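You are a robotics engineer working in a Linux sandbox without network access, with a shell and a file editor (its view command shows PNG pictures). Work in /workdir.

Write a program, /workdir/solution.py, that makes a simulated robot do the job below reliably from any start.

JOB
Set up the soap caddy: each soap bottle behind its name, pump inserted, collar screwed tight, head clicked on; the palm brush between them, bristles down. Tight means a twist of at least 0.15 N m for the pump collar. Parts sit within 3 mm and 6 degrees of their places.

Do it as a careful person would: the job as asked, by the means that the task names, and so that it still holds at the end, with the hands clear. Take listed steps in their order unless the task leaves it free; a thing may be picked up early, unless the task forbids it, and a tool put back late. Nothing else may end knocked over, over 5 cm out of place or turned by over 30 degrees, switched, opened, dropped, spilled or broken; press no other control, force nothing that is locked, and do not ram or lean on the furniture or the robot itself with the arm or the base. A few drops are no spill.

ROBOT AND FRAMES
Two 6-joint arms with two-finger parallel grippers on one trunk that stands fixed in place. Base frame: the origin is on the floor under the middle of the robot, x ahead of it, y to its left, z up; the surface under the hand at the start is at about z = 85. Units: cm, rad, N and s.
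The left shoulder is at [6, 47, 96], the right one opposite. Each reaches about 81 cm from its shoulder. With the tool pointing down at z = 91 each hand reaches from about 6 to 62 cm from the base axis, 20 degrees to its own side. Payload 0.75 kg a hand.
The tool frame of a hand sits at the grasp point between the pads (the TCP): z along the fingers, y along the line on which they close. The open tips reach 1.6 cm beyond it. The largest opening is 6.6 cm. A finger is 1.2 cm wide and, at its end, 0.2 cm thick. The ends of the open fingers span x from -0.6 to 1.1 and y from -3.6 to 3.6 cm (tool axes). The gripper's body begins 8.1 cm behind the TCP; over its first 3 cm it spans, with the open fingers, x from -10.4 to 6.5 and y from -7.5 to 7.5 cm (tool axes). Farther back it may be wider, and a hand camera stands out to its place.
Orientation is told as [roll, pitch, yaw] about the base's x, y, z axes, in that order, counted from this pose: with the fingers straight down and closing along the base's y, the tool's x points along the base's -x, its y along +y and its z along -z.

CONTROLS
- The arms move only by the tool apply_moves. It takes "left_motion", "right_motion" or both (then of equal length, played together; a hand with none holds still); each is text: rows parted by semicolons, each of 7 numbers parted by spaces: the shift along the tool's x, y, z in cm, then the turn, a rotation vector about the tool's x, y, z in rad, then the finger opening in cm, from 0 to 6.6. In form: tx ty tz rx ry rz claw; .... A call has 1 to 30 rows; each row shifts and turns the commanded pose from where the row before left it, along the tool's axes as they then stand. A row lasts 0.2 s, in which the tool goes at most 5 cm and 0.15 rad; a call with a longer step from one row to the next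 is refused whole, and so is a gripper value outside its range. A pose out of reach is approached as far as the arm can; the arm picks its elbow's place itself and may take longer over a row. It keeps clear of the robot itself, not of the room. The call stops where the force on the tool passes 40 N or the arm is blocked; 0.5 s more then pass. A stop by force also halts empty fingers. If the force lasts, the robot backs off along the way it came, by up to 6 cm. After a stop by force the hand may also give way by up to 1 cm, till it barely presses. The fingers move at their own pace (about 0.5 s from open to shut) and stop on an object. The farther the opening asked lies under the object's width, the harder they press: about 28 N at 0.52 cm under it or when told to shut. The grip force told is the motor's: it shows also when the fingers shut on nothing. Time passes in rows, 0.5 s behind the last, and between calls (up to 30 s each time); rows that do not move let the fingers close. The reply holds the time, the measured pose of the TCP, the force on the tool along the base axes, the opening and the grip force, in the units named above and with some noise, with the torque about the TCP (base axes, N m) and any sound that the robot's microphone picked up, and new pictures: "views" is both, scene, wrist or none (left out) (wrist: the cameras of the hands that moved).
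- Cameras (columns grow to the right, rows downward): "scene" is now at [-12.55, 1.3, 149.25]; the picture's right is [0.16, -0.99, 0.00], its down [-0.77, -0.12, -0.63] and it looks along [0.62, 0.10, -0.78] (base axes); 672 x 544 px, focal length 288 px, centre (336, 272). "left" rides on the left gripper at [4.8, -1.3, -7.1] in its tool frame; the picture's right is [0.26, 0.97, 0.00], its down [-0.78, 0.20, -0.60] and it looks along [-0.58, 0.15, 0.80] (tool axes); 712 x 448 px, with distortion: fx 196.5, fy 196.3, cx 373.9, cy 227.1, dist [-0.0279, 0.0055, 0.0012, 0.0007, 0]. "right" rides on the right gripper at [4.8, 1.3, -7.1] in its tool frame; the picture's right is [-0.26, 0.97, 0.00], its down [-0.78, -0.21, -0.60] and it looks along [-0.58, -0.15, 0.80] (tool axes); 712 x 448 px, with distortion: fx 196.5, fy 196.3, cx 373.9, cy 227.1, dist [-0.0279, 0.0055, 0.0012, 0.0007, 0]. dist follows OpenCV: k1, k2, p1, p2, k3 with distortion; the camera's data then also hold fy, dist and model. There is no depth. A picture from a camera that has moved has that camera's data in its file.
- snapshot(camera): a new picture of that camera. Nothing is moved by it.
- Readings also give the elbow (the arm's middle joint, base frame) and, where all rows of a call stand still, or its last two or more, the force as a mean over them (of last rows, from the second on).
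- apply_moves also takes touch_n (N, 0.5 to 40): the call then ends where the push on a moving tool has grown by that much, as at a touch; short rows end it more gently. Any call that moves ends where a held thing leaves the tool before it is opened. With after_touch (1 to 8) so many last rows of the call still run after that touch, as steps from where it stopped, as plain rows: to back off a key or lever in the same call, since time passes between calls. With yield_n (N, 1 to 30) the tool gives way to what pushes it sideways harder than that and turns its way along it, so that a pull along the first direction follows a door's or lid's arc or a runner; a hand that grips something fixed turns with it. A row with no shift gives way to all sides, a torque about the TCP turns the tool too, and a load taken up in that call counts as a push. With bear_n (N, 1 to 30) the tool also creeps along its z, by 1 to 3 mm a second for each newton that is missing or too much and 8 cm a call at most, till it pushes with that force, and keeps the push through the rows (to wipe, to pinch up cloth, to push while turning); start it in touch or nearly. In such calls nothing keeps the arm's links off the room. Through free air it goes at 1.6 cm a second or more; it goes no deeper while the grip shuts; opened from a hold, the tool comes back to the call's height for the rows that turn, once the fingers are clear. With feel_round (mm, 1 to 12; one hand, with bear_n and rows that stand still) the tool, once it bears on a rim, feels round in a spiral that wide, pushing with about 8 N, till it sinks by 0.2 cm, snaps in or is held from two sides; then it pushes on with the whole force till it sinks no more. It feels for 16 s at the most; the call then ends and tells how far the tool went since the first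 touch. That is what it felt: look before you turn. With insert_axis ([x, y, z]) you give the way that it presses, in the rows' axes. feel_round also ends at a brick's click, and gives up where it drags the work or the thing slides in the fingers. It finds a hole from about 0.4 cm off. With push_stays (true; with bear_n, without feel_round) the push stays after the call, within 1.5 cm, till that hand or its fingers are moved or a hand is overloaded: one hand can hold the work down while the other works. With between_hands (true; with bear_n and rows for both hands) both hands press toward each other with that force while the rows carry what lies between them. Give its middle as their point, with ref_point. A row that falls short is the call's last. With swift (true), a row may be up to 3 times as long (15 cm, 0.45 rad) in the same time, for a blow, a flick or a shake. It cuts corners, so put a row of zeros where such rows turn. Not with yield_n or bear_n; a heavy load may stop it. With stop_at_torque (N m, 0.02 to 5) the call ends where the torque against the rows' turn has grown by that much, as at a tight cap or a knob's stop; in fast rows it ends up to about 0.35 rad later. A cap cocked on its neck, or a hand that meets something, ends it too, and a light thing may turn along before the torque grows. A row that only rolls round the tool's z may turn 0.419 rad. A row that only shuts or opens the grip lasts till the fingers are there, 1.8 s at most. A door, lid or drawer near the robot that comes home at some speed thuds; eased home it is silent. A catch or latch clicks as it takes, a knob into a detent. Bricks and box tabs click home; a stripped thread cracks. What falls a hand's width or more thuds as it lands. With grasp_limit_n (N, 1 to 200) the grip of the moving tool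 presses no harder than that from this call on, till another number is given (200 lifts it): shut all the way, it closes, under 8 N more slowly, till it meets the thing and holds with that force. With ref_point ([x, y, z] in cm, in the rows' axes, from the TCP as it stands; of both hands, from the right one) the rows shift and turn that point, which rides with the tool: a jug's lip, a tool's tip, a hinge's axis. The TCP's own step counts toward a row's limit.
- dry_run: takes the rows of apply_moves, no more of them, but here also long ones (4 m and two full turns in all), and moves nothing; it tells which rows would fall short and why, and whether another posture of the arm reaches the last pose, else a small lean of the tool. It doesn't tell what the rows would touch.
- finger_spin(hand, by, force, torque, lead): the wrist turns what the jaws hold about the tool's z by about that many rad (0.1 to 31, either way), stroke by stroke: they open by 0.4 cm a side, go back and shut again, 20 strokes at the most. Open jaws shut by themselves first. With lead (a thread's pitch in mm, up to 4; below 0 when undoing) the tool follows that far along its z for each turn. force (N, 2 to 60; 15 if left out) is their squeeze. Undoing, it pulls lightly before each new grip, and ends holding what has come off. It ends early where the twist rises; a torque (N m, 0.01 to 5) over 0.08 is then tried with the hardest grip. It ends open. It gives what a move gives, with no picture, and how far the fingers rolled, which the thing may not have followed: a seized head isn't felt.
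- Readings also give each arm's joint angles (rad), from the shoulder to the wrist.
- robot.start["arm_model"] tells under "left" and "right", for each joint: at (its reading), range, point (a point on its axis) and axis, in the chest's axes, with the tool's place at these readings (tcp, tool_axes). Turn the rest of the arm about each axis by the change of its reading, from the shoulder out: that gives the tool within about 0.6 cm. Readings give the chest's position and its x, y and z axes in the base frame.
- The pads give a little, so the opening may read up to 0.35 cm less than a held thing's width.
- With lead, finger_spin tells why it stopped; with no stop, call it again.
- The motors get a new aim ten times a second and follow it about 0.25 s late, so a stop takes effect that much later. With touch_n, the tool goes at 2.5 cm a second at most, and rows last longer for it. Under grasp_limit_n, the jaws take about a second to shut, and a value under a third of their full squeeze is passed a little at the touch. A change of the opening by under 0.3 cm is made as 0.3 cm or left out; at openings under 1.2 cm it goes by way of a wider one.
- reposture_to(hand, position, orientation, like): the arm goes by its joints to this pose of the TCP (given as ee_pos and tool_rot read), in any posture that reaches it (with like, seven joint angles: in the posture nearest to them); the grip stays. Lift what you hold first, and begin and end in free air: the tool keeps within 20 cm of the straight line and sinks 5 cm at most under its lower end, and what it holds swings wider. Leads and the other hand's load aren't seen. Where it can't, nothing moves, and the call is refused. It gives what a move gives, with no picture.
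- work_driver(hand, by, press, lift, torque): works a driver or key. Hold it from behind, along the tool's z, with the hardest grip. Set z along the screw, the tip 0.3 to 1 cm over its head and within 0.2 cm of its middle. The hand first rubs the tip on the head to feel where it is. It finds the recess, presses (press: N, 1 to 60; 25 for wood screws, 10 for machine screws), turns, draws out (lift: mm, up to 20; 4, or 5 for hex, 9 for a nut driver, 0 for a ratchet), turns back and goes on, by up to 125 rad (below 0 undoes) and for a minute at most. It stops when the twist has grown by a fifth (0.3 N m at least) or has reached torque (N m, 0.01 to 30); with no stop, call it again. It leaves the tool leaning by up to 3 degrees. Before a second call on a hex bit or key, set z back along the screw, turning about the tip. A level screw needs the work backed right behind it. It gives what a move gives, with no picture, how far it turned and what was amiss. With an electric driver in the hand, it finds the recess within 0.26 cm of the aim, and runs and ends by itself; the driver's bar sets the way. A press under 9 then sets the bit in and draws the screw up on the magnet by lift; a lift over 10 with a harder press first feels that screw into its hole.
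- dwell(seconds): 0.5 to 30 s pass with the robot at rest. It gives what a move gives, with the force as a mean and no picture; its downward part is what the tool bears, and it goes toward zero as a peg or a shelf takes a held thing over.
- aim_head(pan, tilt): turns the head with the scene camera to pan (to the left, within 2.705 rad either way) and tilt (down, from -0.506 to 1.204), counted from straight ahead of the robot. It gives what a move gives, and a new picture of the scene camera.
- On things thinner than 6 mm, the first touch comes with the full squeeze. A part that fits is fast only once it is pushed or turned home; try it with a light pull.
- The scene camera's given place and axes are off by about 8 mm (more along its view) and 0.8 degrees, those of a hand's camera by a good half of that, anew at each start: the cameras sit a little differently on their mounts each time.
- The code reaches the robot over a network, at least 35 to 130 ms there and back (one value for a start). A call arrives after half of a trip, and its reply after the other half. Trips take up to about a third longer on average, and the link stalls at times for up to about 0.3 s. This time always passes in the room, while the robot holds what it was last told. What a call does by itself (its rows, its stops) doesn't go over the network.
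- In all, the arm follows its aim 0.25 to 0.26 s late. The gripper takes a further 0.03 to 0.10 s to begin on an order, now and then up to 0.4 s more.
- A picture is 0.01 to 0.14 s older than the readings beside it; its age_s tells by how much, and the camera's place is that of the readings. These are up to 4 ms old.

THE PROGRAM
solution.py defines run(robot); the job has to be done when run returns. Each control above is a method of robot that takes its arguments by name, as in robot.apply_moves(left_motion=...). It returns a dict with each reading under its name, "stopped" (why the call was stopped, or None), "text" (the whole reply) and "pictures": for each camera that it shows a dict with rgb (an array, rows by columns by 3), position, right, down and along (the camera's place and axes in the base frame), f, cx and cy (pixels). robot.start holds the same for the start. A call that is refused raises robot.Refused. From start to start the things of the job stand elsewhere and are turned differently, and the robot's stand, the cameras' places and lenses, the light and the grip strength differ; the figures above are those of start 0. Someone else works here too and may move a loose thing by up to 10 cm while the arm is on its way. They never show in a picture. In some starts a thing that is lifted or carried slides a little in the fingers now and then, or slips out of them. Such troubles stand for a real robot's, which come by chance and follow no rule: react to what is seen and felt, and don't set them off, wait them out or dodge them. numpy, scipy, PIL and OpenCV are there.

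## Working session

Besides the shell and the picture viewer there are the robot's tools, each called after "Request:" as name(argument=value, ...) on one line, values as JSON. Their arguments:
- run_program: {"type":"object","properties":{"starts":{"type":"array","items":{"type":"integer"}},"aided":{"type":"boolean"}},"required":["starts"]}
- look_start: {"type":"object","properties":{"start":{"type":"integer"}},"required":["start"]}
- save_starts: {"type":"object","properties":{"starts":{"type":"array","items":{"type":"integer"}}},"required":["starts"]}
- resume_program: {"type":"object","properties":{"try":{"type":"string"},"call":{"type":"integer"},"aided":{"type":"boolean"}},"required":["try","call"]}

Start 0 reads:
clock: 0.0
left_ee_pos: [28.0, 7.31, 106.57]
left_tool_rot: [0.021, 0.01, -0.003]
left_wrist_force: [-0.5, 0.0, 0.5]
left_ft_torque: [-0.03, -0.01, -0.02]
left_finger_gap: 6.6
left_finger_force: 0.1
left_joint angles: [1.065, 0.363, 0.0, 1.054, 0.0, 1.749, 1.059]
left_elbow: [13.9, 32.8, 121.9]
right_ee_pos: [35.48, -22.07, 106.72]
right_tool_rot: [-0.016, 0.016, 0.005]
right_wrist_force: [0.0, -0.9, 0.8]
right_ft_torque: [0.02, -0.01, -0.02]
right_finger_gap: 6.6
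right_finger_force: 0.0
right_joint angles: [0.703, 0.106, 0.0, 1.415, -0.002, 1.642, 0.698]
right_elbow: [12.91, -41.1, 125.19]
chest position: [0.02, -0.02, 95.99]
chest axes: [[1.0, -0.0002, 0.0], [0.0002, 1.0, 0.0], [0.0, 0.0, 1.0]]
head pan, tilt: [0.157, 0.892]
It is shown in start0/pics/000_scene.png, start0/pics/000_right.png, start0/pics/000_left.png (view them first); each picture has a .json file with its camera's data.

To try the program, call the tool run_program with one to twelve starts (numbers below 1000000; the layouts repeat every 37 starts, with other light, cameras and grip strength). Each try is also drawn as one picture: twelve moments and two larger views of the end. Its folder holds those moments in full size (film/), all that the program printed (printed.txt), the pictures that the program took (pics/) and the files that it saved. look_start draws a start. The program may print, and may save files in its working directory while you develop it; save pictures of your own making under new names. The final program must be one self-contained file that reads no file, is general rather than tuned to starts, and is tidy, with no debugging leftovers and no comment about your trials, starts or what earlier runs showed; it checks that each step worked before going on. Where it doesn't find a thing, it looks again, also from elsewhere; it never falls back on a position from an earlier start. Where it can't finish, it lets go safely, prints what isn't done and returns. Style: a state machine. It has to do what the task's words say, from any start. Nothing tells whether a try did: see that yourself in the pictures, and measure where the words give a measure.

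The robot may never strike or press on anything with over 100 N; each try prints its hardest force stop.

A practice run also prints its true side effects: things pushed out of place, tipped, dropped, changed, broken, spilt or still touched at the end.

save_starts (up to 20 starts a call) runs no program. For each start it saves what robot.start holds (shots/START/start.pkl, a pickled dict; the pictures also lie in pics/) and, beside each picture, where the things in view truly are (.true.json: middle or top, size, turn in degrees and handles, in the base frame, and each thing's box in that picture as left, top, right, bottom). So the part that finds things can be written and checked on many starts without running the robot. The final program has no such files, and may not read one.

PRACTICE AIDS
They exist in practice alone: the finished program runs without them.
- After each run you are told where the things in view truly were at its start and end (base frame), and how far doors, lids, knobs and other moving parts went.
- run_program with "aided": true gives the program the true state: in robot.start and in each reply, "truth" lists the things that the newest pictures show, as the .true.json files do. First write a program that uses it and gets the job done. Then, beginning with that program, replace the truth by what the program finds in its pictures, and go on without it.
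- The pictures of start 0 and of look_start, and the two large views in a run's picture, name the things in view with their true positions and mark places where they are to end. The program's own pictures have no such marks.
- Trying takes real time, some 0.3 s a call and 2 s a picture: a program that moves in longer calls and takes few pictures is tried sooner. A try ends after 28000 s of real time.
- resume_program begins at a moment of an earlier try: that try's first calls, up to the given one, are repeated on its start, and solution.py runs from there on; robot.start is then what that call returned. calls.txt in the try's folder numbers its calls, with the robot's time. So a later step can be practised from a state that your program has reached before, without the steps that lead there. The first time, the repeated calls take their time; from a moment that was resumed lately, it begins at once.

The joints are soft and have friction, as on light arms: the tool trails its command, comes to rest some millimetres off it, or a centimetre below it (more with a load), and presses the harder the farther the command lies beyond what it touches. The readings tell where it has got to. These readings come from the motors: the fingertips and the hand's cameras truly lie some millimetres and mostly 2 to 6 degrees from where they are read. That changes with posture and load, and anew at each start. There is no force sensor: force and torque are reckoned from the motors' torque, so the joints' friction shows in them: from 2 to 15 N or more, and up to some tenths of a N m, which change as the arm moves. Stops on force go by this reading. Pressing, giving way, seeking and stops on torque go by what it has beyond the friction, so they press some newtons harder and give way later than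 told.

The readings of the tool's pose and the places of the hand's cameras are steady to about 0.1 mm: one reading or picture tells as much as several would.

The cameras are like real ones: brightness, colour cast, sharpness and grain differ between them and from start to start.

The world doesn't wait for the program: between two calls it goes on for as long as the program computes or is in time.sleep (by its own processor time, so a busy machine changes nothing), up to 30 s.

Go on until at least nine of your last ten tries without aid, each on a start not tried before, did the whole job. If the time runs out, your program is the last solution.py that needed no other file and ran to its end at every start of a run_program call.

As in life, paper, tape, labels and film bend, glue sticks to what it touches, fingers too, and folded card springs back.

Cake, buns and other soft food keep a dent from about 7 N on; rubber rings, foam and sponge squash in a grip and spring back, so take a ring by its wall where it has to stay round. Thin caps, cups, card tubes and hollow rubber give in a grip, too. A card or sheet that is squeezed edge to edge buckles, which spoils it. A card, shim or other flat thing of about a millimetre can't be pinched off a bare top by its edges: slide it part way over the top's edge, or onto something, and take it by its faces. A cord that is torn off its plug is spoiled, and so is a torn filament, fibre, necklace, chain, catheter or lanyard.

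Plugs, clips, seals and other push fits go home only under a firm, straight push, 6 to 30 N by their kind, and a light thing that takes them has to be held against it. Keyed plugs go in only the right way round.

```bash
cd /workdir; ls -laR . | head -50; cat start0/pics/*.json; nproc; python3 -V; pip list 2>/dev/null | head -50
```

```text
.:
total 16
drwxr-xr-x  4 agent agent 4096 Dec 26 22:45 .
drwxr-xr-x 22 root  root  4096 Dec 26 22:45 ..
drwxr-xr-x  2 agent agent 4096 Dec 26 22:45 pics
drwxr-xr-x  3 agent agent 4096 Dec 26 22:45 start0

./pics:
total 8
drwxr-xr-x 2 agent agent 4096 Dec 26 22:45 .
drwxr-xr-x 4 agent agent 4096 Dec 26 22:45 ..

./start0:
total 12
drwxr-xr-x 3 agent agent 4096 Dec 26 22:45 .
drwxr-xr-x 4 agent agent 4096 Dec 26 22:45 ..
drwxr-xr-x 2 agent agent 4096 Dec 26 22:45 pics

./start0/pics:
total 1316
drwxr-xr-x 2 agent agent   4096 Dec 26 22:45 .
drwxr-xr-x 3 agent agent   4096 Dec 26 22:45 ..
-rw-r--r-- 1 agent agent    272 Jan  1  1970 000_left.json
-rw-r--r-- 1 agent agent 465429 Jan  1  1970 000_left.png
-rw-r--r-- 1 agent agent    275 Jan  1  1970 000_right.json
-rw-r--r-- 1 agent agent 353862 Jan  1  1970 000_right.png
-rw-r--r-- 1 agent agent    192 Jan  1  1970 000_scene.json
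-rw-r--r-- 1 agent agent 503743 Jan  1  1970 000_scene.png
{"position": [23.31, 5.91, 113.77], "right": [-0.2509, 0.9677, 0.0221], "down": [0.7829, 0.1894, 0.5926], "along": [0.5693, 0.166, -0.8051], "f": 196.5, "cx": 373.9, "cy": 227.1, "fy": 196.3, "dist": [-0.0279, 0.0055, 0.0012, 0.0007, 0], "model": "radial", "age_s": 0.115}{"position": [30.8, -20.76, 113.88], "right": [0.2517, 0.9676, -0.0203], "down": [0.7856, -0.192, 0.5882], "along": [0.5652, -0.1641, -0.8084], "f": 196.5, "cx": 373.9, "cy": 227.1, "fy": 196.3, "dist": [-0.0279, 0.0055, 0.0012, 0.0007, 0], "model": "radial", "age_s": 0.109}{"position": [-12.55, 1.3, 149.25], "right": [0.1561, -0.9877, 0.0], "down": [-0.7685, -0.1214, -0.6283], "along": [0.6206, 0.098, -0.778], "f": 288.1, "cx": 336.0, "cy": 272.0, "age_s": 0.12}2
Python 3.13.15
```

View /workdir/start0/pics/000_scene.png

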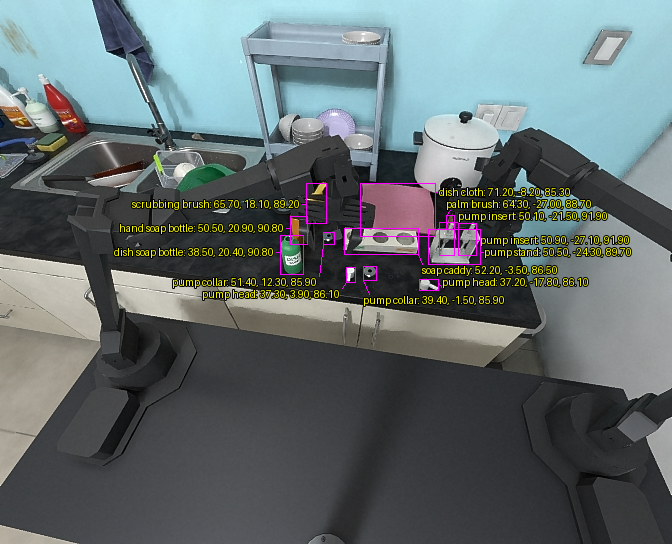

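View /workdir/start0/pics/000_right.png

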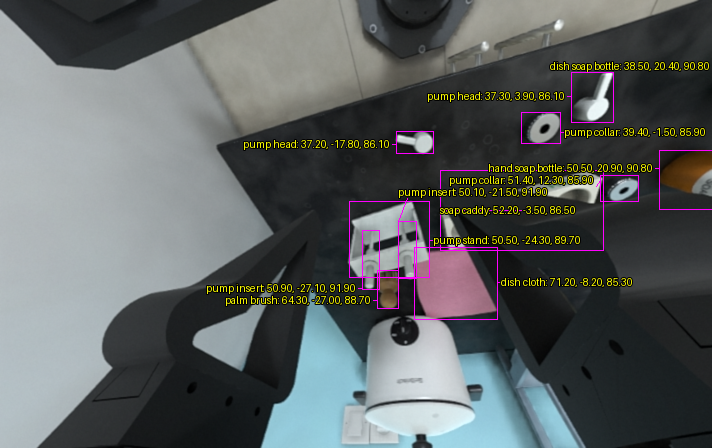

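View /workdir/start0/pics/000_left.png

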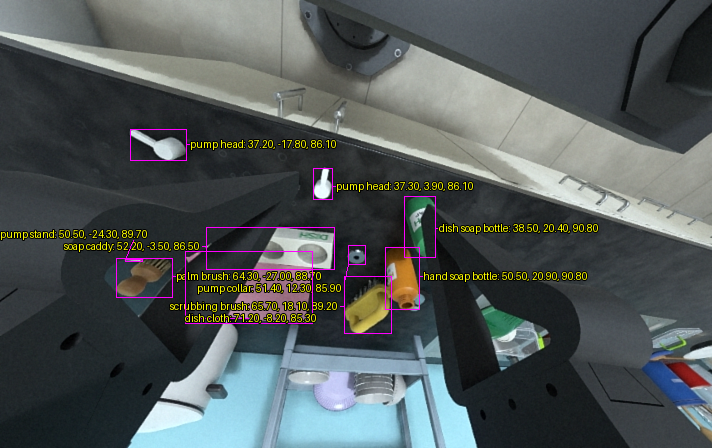

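Request:
save_starts(starts=[0,1,2,3,4,5,6,7,8,9,10,11,12,13,14,15,16,17,18,19])

```text
shots/0: start.pkl, pics/000_scene.true.json, pics/000_right.true.json, pics/000_left.true.json
shots/1: start.pkl, pics/000_scene.true.json, pics/000_right.true.json, pics/000_left.true.json
shots/2: start.pkl, pics/000_scene.true.json, pics/000_right.true.json, pics/000_left.true.json
shots/3: start.pkl, pics/000_scene.true.json, pics/000_right.true.json, pics/000_left.true.json
shots/4: start.pkl, pics/000_scene.true.json, pics/000_right.true.json, pics/000_left.true.json
shots/5: start.pkl, pics/000_scene.true.json, pics/000_right.true.json, pics/000_left.true.json
shots/6: start.pkl, pics/000_scene.true.json, pics/000_right.true.json, pics/000_left.true.json
shots/7: start.pkl, pics/000_scene.true.json, pics/000_right.true.json, pics/000_left.true.json
shots/8: start.pkl, pics/000_scene.true.json, pics/000_right.true.json, pics/000_left.true.json
shots/9: start.pkl, pics/000_scene.true.json, pics/000_right.true.json, pics/000_left.true.json
shots/10: start.pkl, pics/000_scene.true.json, pics/000_right.true.json, pics/000_left.true.json
shots/11: start.pkl, pics/000_scene.true.json, pics/000_right.true.json, pics/000_left.true.json
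shots/12: start.pkl, pics/000_scene.true.json, pics/000_right.true.json, pics/000_left.true.json
shots/13: start.pkl, pics/000_scene.true.json, pics/000_right.true.json, pics/000_left.true.json
shots/14: start.pkl, pics/000_scene.true.json, pics/000_right.true.json, pics/000_left.true.json
shots/15: start.pkl, pics/000_scene.true.json, pics/000_right.true.json, pics/000_left.true.json
shots/16: start.pkl, pics/000_scene.true.json, pics/000_right.true.json, pics/000_left.true.json
shots/17: start.pkl, pics/000_scene.true.json, pics/000_right.true.json, pics/000_left.true.json
shots/18: start.pkl, pics/000_scene.true.json, pics/000_right.true.json, pics/000_left.true.json
shots/19: start.pkl, pics/000_scene.true.json, pics/000_right.true.json, pics/000_left.true.json
```

Request:
look_start(start=1)

```text
clock: 0.0
left_ee_pos: [26.44, 11.9, 106.69]
left_tool_rot: [0.019, 0.01, -0.004]
left_wrist_force: [-1.1, -0.5, -0.2]
left_ft_torque: [-0.02, 0.02, 0.02]
left_finger_gap: 6.59
left_finger_force: 0.1
left_joint angles: [1.042, 0.176, 0.0, 1.321, 0.002, 1.665, 1.038]
left_elbow: [11.59, 37.41, 124.5]
right_ee_pos: [27.43, -9.14, 110.99]
right_tool_rot: [-0.019, 0.01, 0.004]
right_wrist_force: [-0.5, -0.4, -0.7]
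right_ft_torque: [0.01, -0.02, -0.01]
right_finger_gap: 6.59
right_finger_force: 0.0
right_joint angles: [1.056, 0.323, 0.0, 0.965, 0.002, 1.876, 1.051]
right_elbow: [13.5, -33.79, 122.58]
chest position: [0.0, -0.0, 96.01]
chest axes: [[1.0, -0.0002, 0.0], [0.0002, 1.0, 0.0], [0.0, 0.0, 1.0]]
head pan, tilt: [-0.075, 0.99]
pictures: runs/002_start1/pics/000_scene.png, runs/002_start1/pics/000_right.png, runs/002_start1/pics/000_left.png
```

```bash
cd /workdir; ls shots/0 shots/0/pics runs/002_start1/*; cat shots/0/pics/000_scene.true.json; echo; python3 -c "
import pickle
d=pickle.load(open('shots/0/start.pkl','rb'))
for k,v in d.items():
    if k=='pictures':
        for c,p in v.items(): print(c,{a:(b.shape if a=='rgb' else b) for a,b in p.items()})
    else: print(k,':',v)
"; python3 -c "
import numpy,scipy,cv2,PIL;print(numpy.__version__,scipy.__version__,cv2.__version__,PIL.__version__)"; python3 -c "import matplotlib"; python3 -c "import torch"; python3 -c "import sklearn"; free -g; which gcc g++
```

```text
runs/002_start1/pics:
000_left.json
000_left.png
000_right.json
000_right.png
000_scene.json
000_scene.png

shots/0:
pics
start.pkl

shots/0/pics:
000_left.json
000_left.png
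000_left.true.json
000_right.json
000_right.png
000_right.true.json
000_scene.json
000_scene.png
000_scene.true.json
{"time_s": 0.0, "things": [{"name": "soap caddy", "centre": [52.2, -3.5, 86.5], "size": [22.0, 7.0, 3.0], "yaw": -84.0, "tilt": 0, "foot_top_z": [85.0, 88.0], "box": [344, 228, 418, 254]}, {"name": "dish soap bottle", "centre": [38.5, 20.4, 90.8], "size": [5.2, 5.2, 11.6], "yaw": -57.0, "tilt": 0, "foot_top_z": [85.0, 96.6], "box": [280, 235, 303, 274]}, {"name": "pump insert", "centre": [50.1, -21.5, 91.9], "size": [2.5, 2.5, 12.1], "yaw": -82.0, "tilt": 0, "foot_top_z": [85.9, 98.0], "box": [439, 222, 454, 255]}, {"name": "hand soap bottle", "centre": [50.5, 20.9, 90.8], "size": [5.2, 5.2, 11.6], "yaw": 12.0, "tilt": 0, "foot_top_z": [85.0, 96.6], "box": [290, 216, 307, 244]}, {"name": "pump insert", "centre": [50.9, -27.1, 91.9], "size": [2.5, 2.5, 12.1], "yaw": -82.0, "tilt": 0, "foot_top_z": [85.9, 98.0], "box": [458, 223, 476, 255]}, {"name": "palm brush", "centre": [64.3, -27.0, 88.7], "size": [4.4, 4.4, 7.4], "yaw": 76.0, "tilt": 0, "foot_top_z": [85.0, 92.4], "box": [446, 215, 454, 229]}, {"name": "pump collar", "centre": [51.4, 12.3, 85.9], "size": [3.4, 3.4, 1.8], "yaw": -120.0, "tilt": 0, "foot_top_z": [85.0, 86.8], "box": [323, 232, 334, 244]}, {"name": "pump head", "centre": [37.3, 3.9, 86.1], "size": [2.4, 4.8, 2.2], "yaw": -91.0, "tilt": 0, "foot_top_z": [85.0, 87.2], "box": [346, 267, 355, 282]}, {"name": "pump collar", "centre": [39.4, -1.5, 85.9], "size": [3.4, 3.4, 1.8], "yaw": -80.0, "tilt": 0, "foot_top_z": [85.0, 86.8], "box": [363, 266, 376, 280]}, {"name": "pump head", "centre": [37.2, -17.8, 86.1], "size": [2.4, 4.8, 2.2], "yaw": -24.0, "tilt": 0, "foot_top_z": [85.0, 87.2], "box": [419, 279, 438, 290]}, {"name": "pump stand", "centre":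 [50.5, -24.3, 89.7], "size": [11.0, 6.0, 9.4], "yaw": -82.0, "tilt": 0, "foot_top_z": [85.0, 94.4], "box": [428, 229, 480, 264]}, {"name": "scrubbing brush", "centre": [65.7, 18.1, 89.2], "size": [16.3, 6.3, 8.4], "yaw": -20.0, "tilt": 0, "foot_top_z": [85.0, 93.4], "handles": [[64.8, 18.4, 92.5]], "box": [306, 183, 326, 223]}, {"name": "dish cloth", "centre": [71.2, -8.2, 85.3], "corners": [[83.8, -20.0, 85.5], [82.7, 5.0, 85.4], [57.5, 4.0, 85.5], [58.8, -20.9, 85.3]], "top_z": 85.8, "own_corners": [[57.5, 4.0, 85.5], [58.8, -20.9, 85.3], [83.8, -20.0, 85.5], [82.7, 5.0, 85.4]], "lies_open": 1.0, "box": [360, 183, 435, 236]}]}
stopped : None
text : clock: 0.0
left_ee_pos: [28.0, 7.31, 106.57]
left_tool_rot: [0.021, 0.01, -0.003]
left_wrist_force: [-0.5, 0.0, 0.5]
left_ft_torque: [-0.03, -0.01, -0.02]
left_finger_gap: 6.6
left_finger_force: 0.1
left_joint angles: [1.065, 0.363, 0.0, 1.054, 0.0, 1.749, 1.059]
left_elbow: [13.9, 32.8, 121.9]
right_ee_pos: [35.48, -22.07, 106.72]
right_tool_rot: [-0.016, 0.016, 0.005]
right_wrist_force: [0.0, -0.9, 0.8]
right_ft_torque: [0.02, -0.01, -0.02]
right_finger_gap: 6.6
right_finger_force: 0.0
right_joint angles: [0.703, 0.106, 0.0, 1.415, -0.002, 1.642, 0.698]
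right_elbow: [12.91, -41.1, 125.19]
chest position: [0.02, -0.02, 95.99]
chest axes: [[1.0, -0.0002, 0.0], [0.0002, 1.0, 0.0], [0.0, 0.0, 1.0]]
head pan, tilt: [0.157, 0.892]
clock : 0.0
left_ee_pos : [28.0, 7.31, 106.57]
left_tool_rot : [0.021, 0.01, -0.003]
left_wrist_force : [-0.5, 0.0, 0.5]
left_ft_torque : [-0.03, -0.01, -0.02]
left_finger_gap : 6.6
left_finger_force : 0.1
left_joint angles : [1.065, 0.363, 0.0, 1.054, 0.0, 1.749, 1.059]
left_elbow : [13.9, 32.8, 121.9]
right_ee_pos : [35.48, -22.07, 106.72]
right_tool_rot : [-0.016, 0.016, 0.005]
right_wrist_force : [0.0, -0.9, 0.8]
right_ft_torque : [0.02, -0.01, -0.02]
right_finger_gap : 6.6
right_finger_force : 0.0
right_joint angles : [0.703, 0.106, 0.0, 1.415, -0.002, 1.642, 0.698]
right_elbow : [12.91, -41.1, 125.19]
chest position : [0.02, -0.02, 95.99]
chest axes : [[1.0, -0.0002, 0.0], [0.0002, 1.0, 0.0], [0.0, 0.0, 1.0]]
head pan, tilt : [0.157, 0.892]
scene {'position': array([-12.55,   1.3 , 149.25]), 'right': array([ 0.1561, -0.9877,  0.    ]), 'down': array([-0.7685, -0.1214, -0.6283]), 'along': array([ 0.6206,  0.098 , -0.778 ]), 'f': 288.1, 'cx': 336.0, 'cy': 272.0, 'age_s': 0.12, 'rgb': (544, 672, 3)}
right {'position': array([ 30.8 , -20.76, 113.88]), 'right': array([ 0.2517,  0.9676, -0.0203]), 'down': array([ 0.7856, -0.192 ,  0.5882]), 'along': array([ 0.5652, -0.1641, -0.8084]), 'f': 196.5, 'cx': 373.9, 'cy': 227.1, 'fy': 196.3, 'dist': array([-0.0279,  0.0055,  0.0012,  0.0007,  0.    ]), 'model': 'radial', 'age_s': 0.109, 'rgb': (448, 712, 3)}
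left {'position': array([ 23.31,   5.91, 113.77]), 'right': array([-0.2509,  0.9677,  0.0221]), 'down': array([0.7829, 0.1894, 0.5926]), 'along': array([ 0.5693,  0.166 , -0.8051]), 'f': 196.5, 'cx': 373.9, 'cy': 227.1, 'fy': 196.3, 'dist': array([-0.0279,  0.0055,  0.0012,  0.0007,  0.    ]), 'model': 'radial', 'age_s': 0.115, 'rgb': (448, 712, 3)}
arm_model : {'left': {'at': [1.06517, 0.36233, 0.0, 1.05435, -0.0007, 1.74917, 1.05994], 'range': [[-3.05433, 3.05433], [-1.81514, 1.22173], [0.0, 0.0], [0.03491, 3.10669], [-3.05433, 3.05433], [-1.8326, 2.19911], [-3.05433, 3.05433]], 'point': [[6.0, 47.0, -4.8], [6.0, 47.0, 0.0], [6.0, 47.0, 0.0], [13.85, 32.83, 25.94], [23.42, 15.54, 29.01], [28.21, 6.89, 30.55], [28.09, 7.12, 20.08]], 'axis': [[0.0, 0.0, -1.0], [0.8748, 0.4844, 0.0], [0.0, 0.0, 0.0], [0.8748, 0.4844, 0.0], [-0.4787, 0.8645, -0.1536], [0.8748, 0.4845, 0.0007], [0.0111, -0.0214, 0.9997]], 'slides': [False, False, False, False, False, False, False], 'tcp': [27.99, 7.32, 10.58], 'tool_axes': [[-0.9999, 0.0041, 0.0103], [0.0043, 0.9998, 0.0214], [-0.0103, 0.0214, -0.9997]]}, 'right': {'at': [0.70319, 0.10629, 0.0, 1.41476, -0.00175, 1.64305, 0.69726], 'range': [[-3.05433, 3.05433], [-1.81514, 1.22173], [0.0, 0.0], [0.03491, 3.10669], [-3.05433, 3.05433], [-1.8326, 2.19911], [-3.05433, 3.05433]], 'point': [[6.0, -47.0, -4.81], [6.0, -47.0, 0.0], [6.0, -47.0, 0.0], [12.94, -41.11, 29.2], [28.18, -28.2, 30.2], [35.8, -21.74, 30.69], [35.63, -21.9, 20.22]], 'axis': [[0.0, 0.0, 1.0], [-0.6467, 0.7627, 0.0], [0.0, 0.0, 0.0], [-0.6467, 0.7627, 0.0], [0.7618, 0.6459, 0.0498], [-0.6466, 0.7628, -0.0018], [-0.0159, -0.0159, -0.9997]], 'slides': [False, False, False, False, False, False, False], 'tcp': [35.49, -22.05, 10.72], 'tool_axes': [[-0.9999, -0.005, 0.0152], [-0.0052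, 0.9999, -0.0158], [-0.0151, -0.0159, -0.9998]]}}
2.3.5 1.16.1 4.12.0 12.3.0
               total        used        free      shared  buff/cache   available
Mem:               3           0           3           0           0           3
Swap:              0           0           0Traceback (most recent call last):
  File "<string>", line 1, in <module>
    import matplotlib
ModuleNotFoundError: No module named 'matplotlib'
Traceback (most recent call last):
  File "<string>", line 1, in <module>
    import torch
ModuleNotFoundError: No module named 'torch'
Traceback (most recent call last):
  File "<string>", line 1, in <module>
    import sklearn
ModuleNotFoundError: No module named 'sklearn'
which: no gcc in (/usr/local/sbin:/usr/local/bin:/usr/sbin:/usr/bin:/sbin:/bin)
which: no g++ in (/usr/local/sbin:/usr/local/bin:/usr/sbin:/usr/bin:/sbin:/bin)
```

View /workdir/runs/002_start1/pics/000_scene.png

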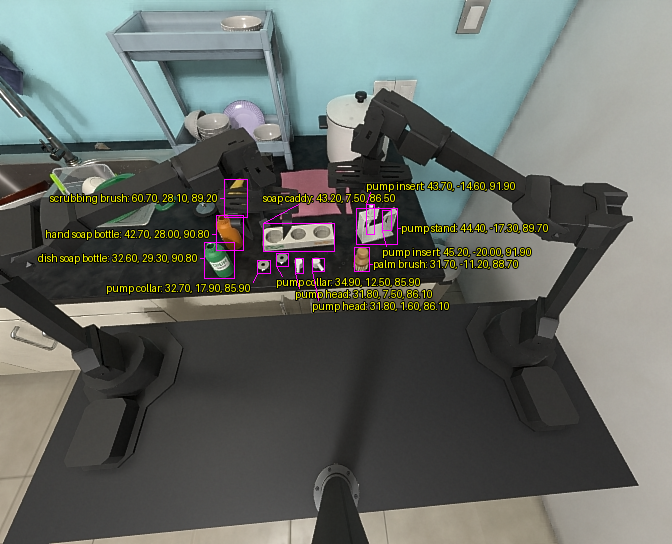

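Request:
save_starts(starts=[20,21,22,23,24,25,26,27,28,29,30,31,32,33,34,35,36])

```text
shots/20: start.pkl, pics/000_scene.true.json, pics/000_right.true.json, pics/000_left.true.json
shots/21: start.pkl, pics/000_scene.true.json, pics/000_right.true.json, pics/000_left.true.json
shots/22: start.pkl, pics/000_scene.true.json, pics/000_right.true.json, pics/000_left.true.json
shots/23: start.pkl, pics/000_scene.true.json, pics/000_right.true.json, pics/000_left.true.json
shots/24: start.pkl, pics/000_scene.true.json, pics/000_right.true.json, pics/000_left.true.json
shots/25: start.pkl, pics/000_scene.true.json, pics/000_right.true.json, pics/000_left.true.json
shots/26: start.pkl, pics/000_scene.true.json, pics/000_right.true.json, pics/000_left.true.json
shots/27: start.pkl, pics/000_scene.true.json, pics/000_right.true.json, pics/000_left.true.json
shots/28: start.pkl, pics/000_scene.true.json, pics/000_right.true.json, pics/000_left.true.json
shots/29: start.pkl, pics/000_scene.true.json, pics/000_right.true.json, pics/000_left.true.json
shots/30: start.pkl, pics/000_scene.true.json, pics/000_right.true.json, pics/000_left.true.json
shots/31: start.pkl, pics/000_scene.true.json, pics/000_right.true.json, pics/000_left.true.json
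shots/32: start.pkl, pics/000_scene.true.json, pics/000_right.true.json, pics/000_left.true.json
shots/33: start.pkl, pics/000_scene.true.json, pics/000_right.true.json, pics/000_left.true.json
shots/34: start.pkl, pics/000_scene.true.json, pics/000_right.true.json, pics/000_left.true.json
shots/35: start.pkl, pics/000_scene.true.json, pics/000_right.true.json, pics/000_left.true.json
shots/36: start.pkl, pics/000_scene.true.json, pics/000_right.true.json, pics/000_left.true.json
```

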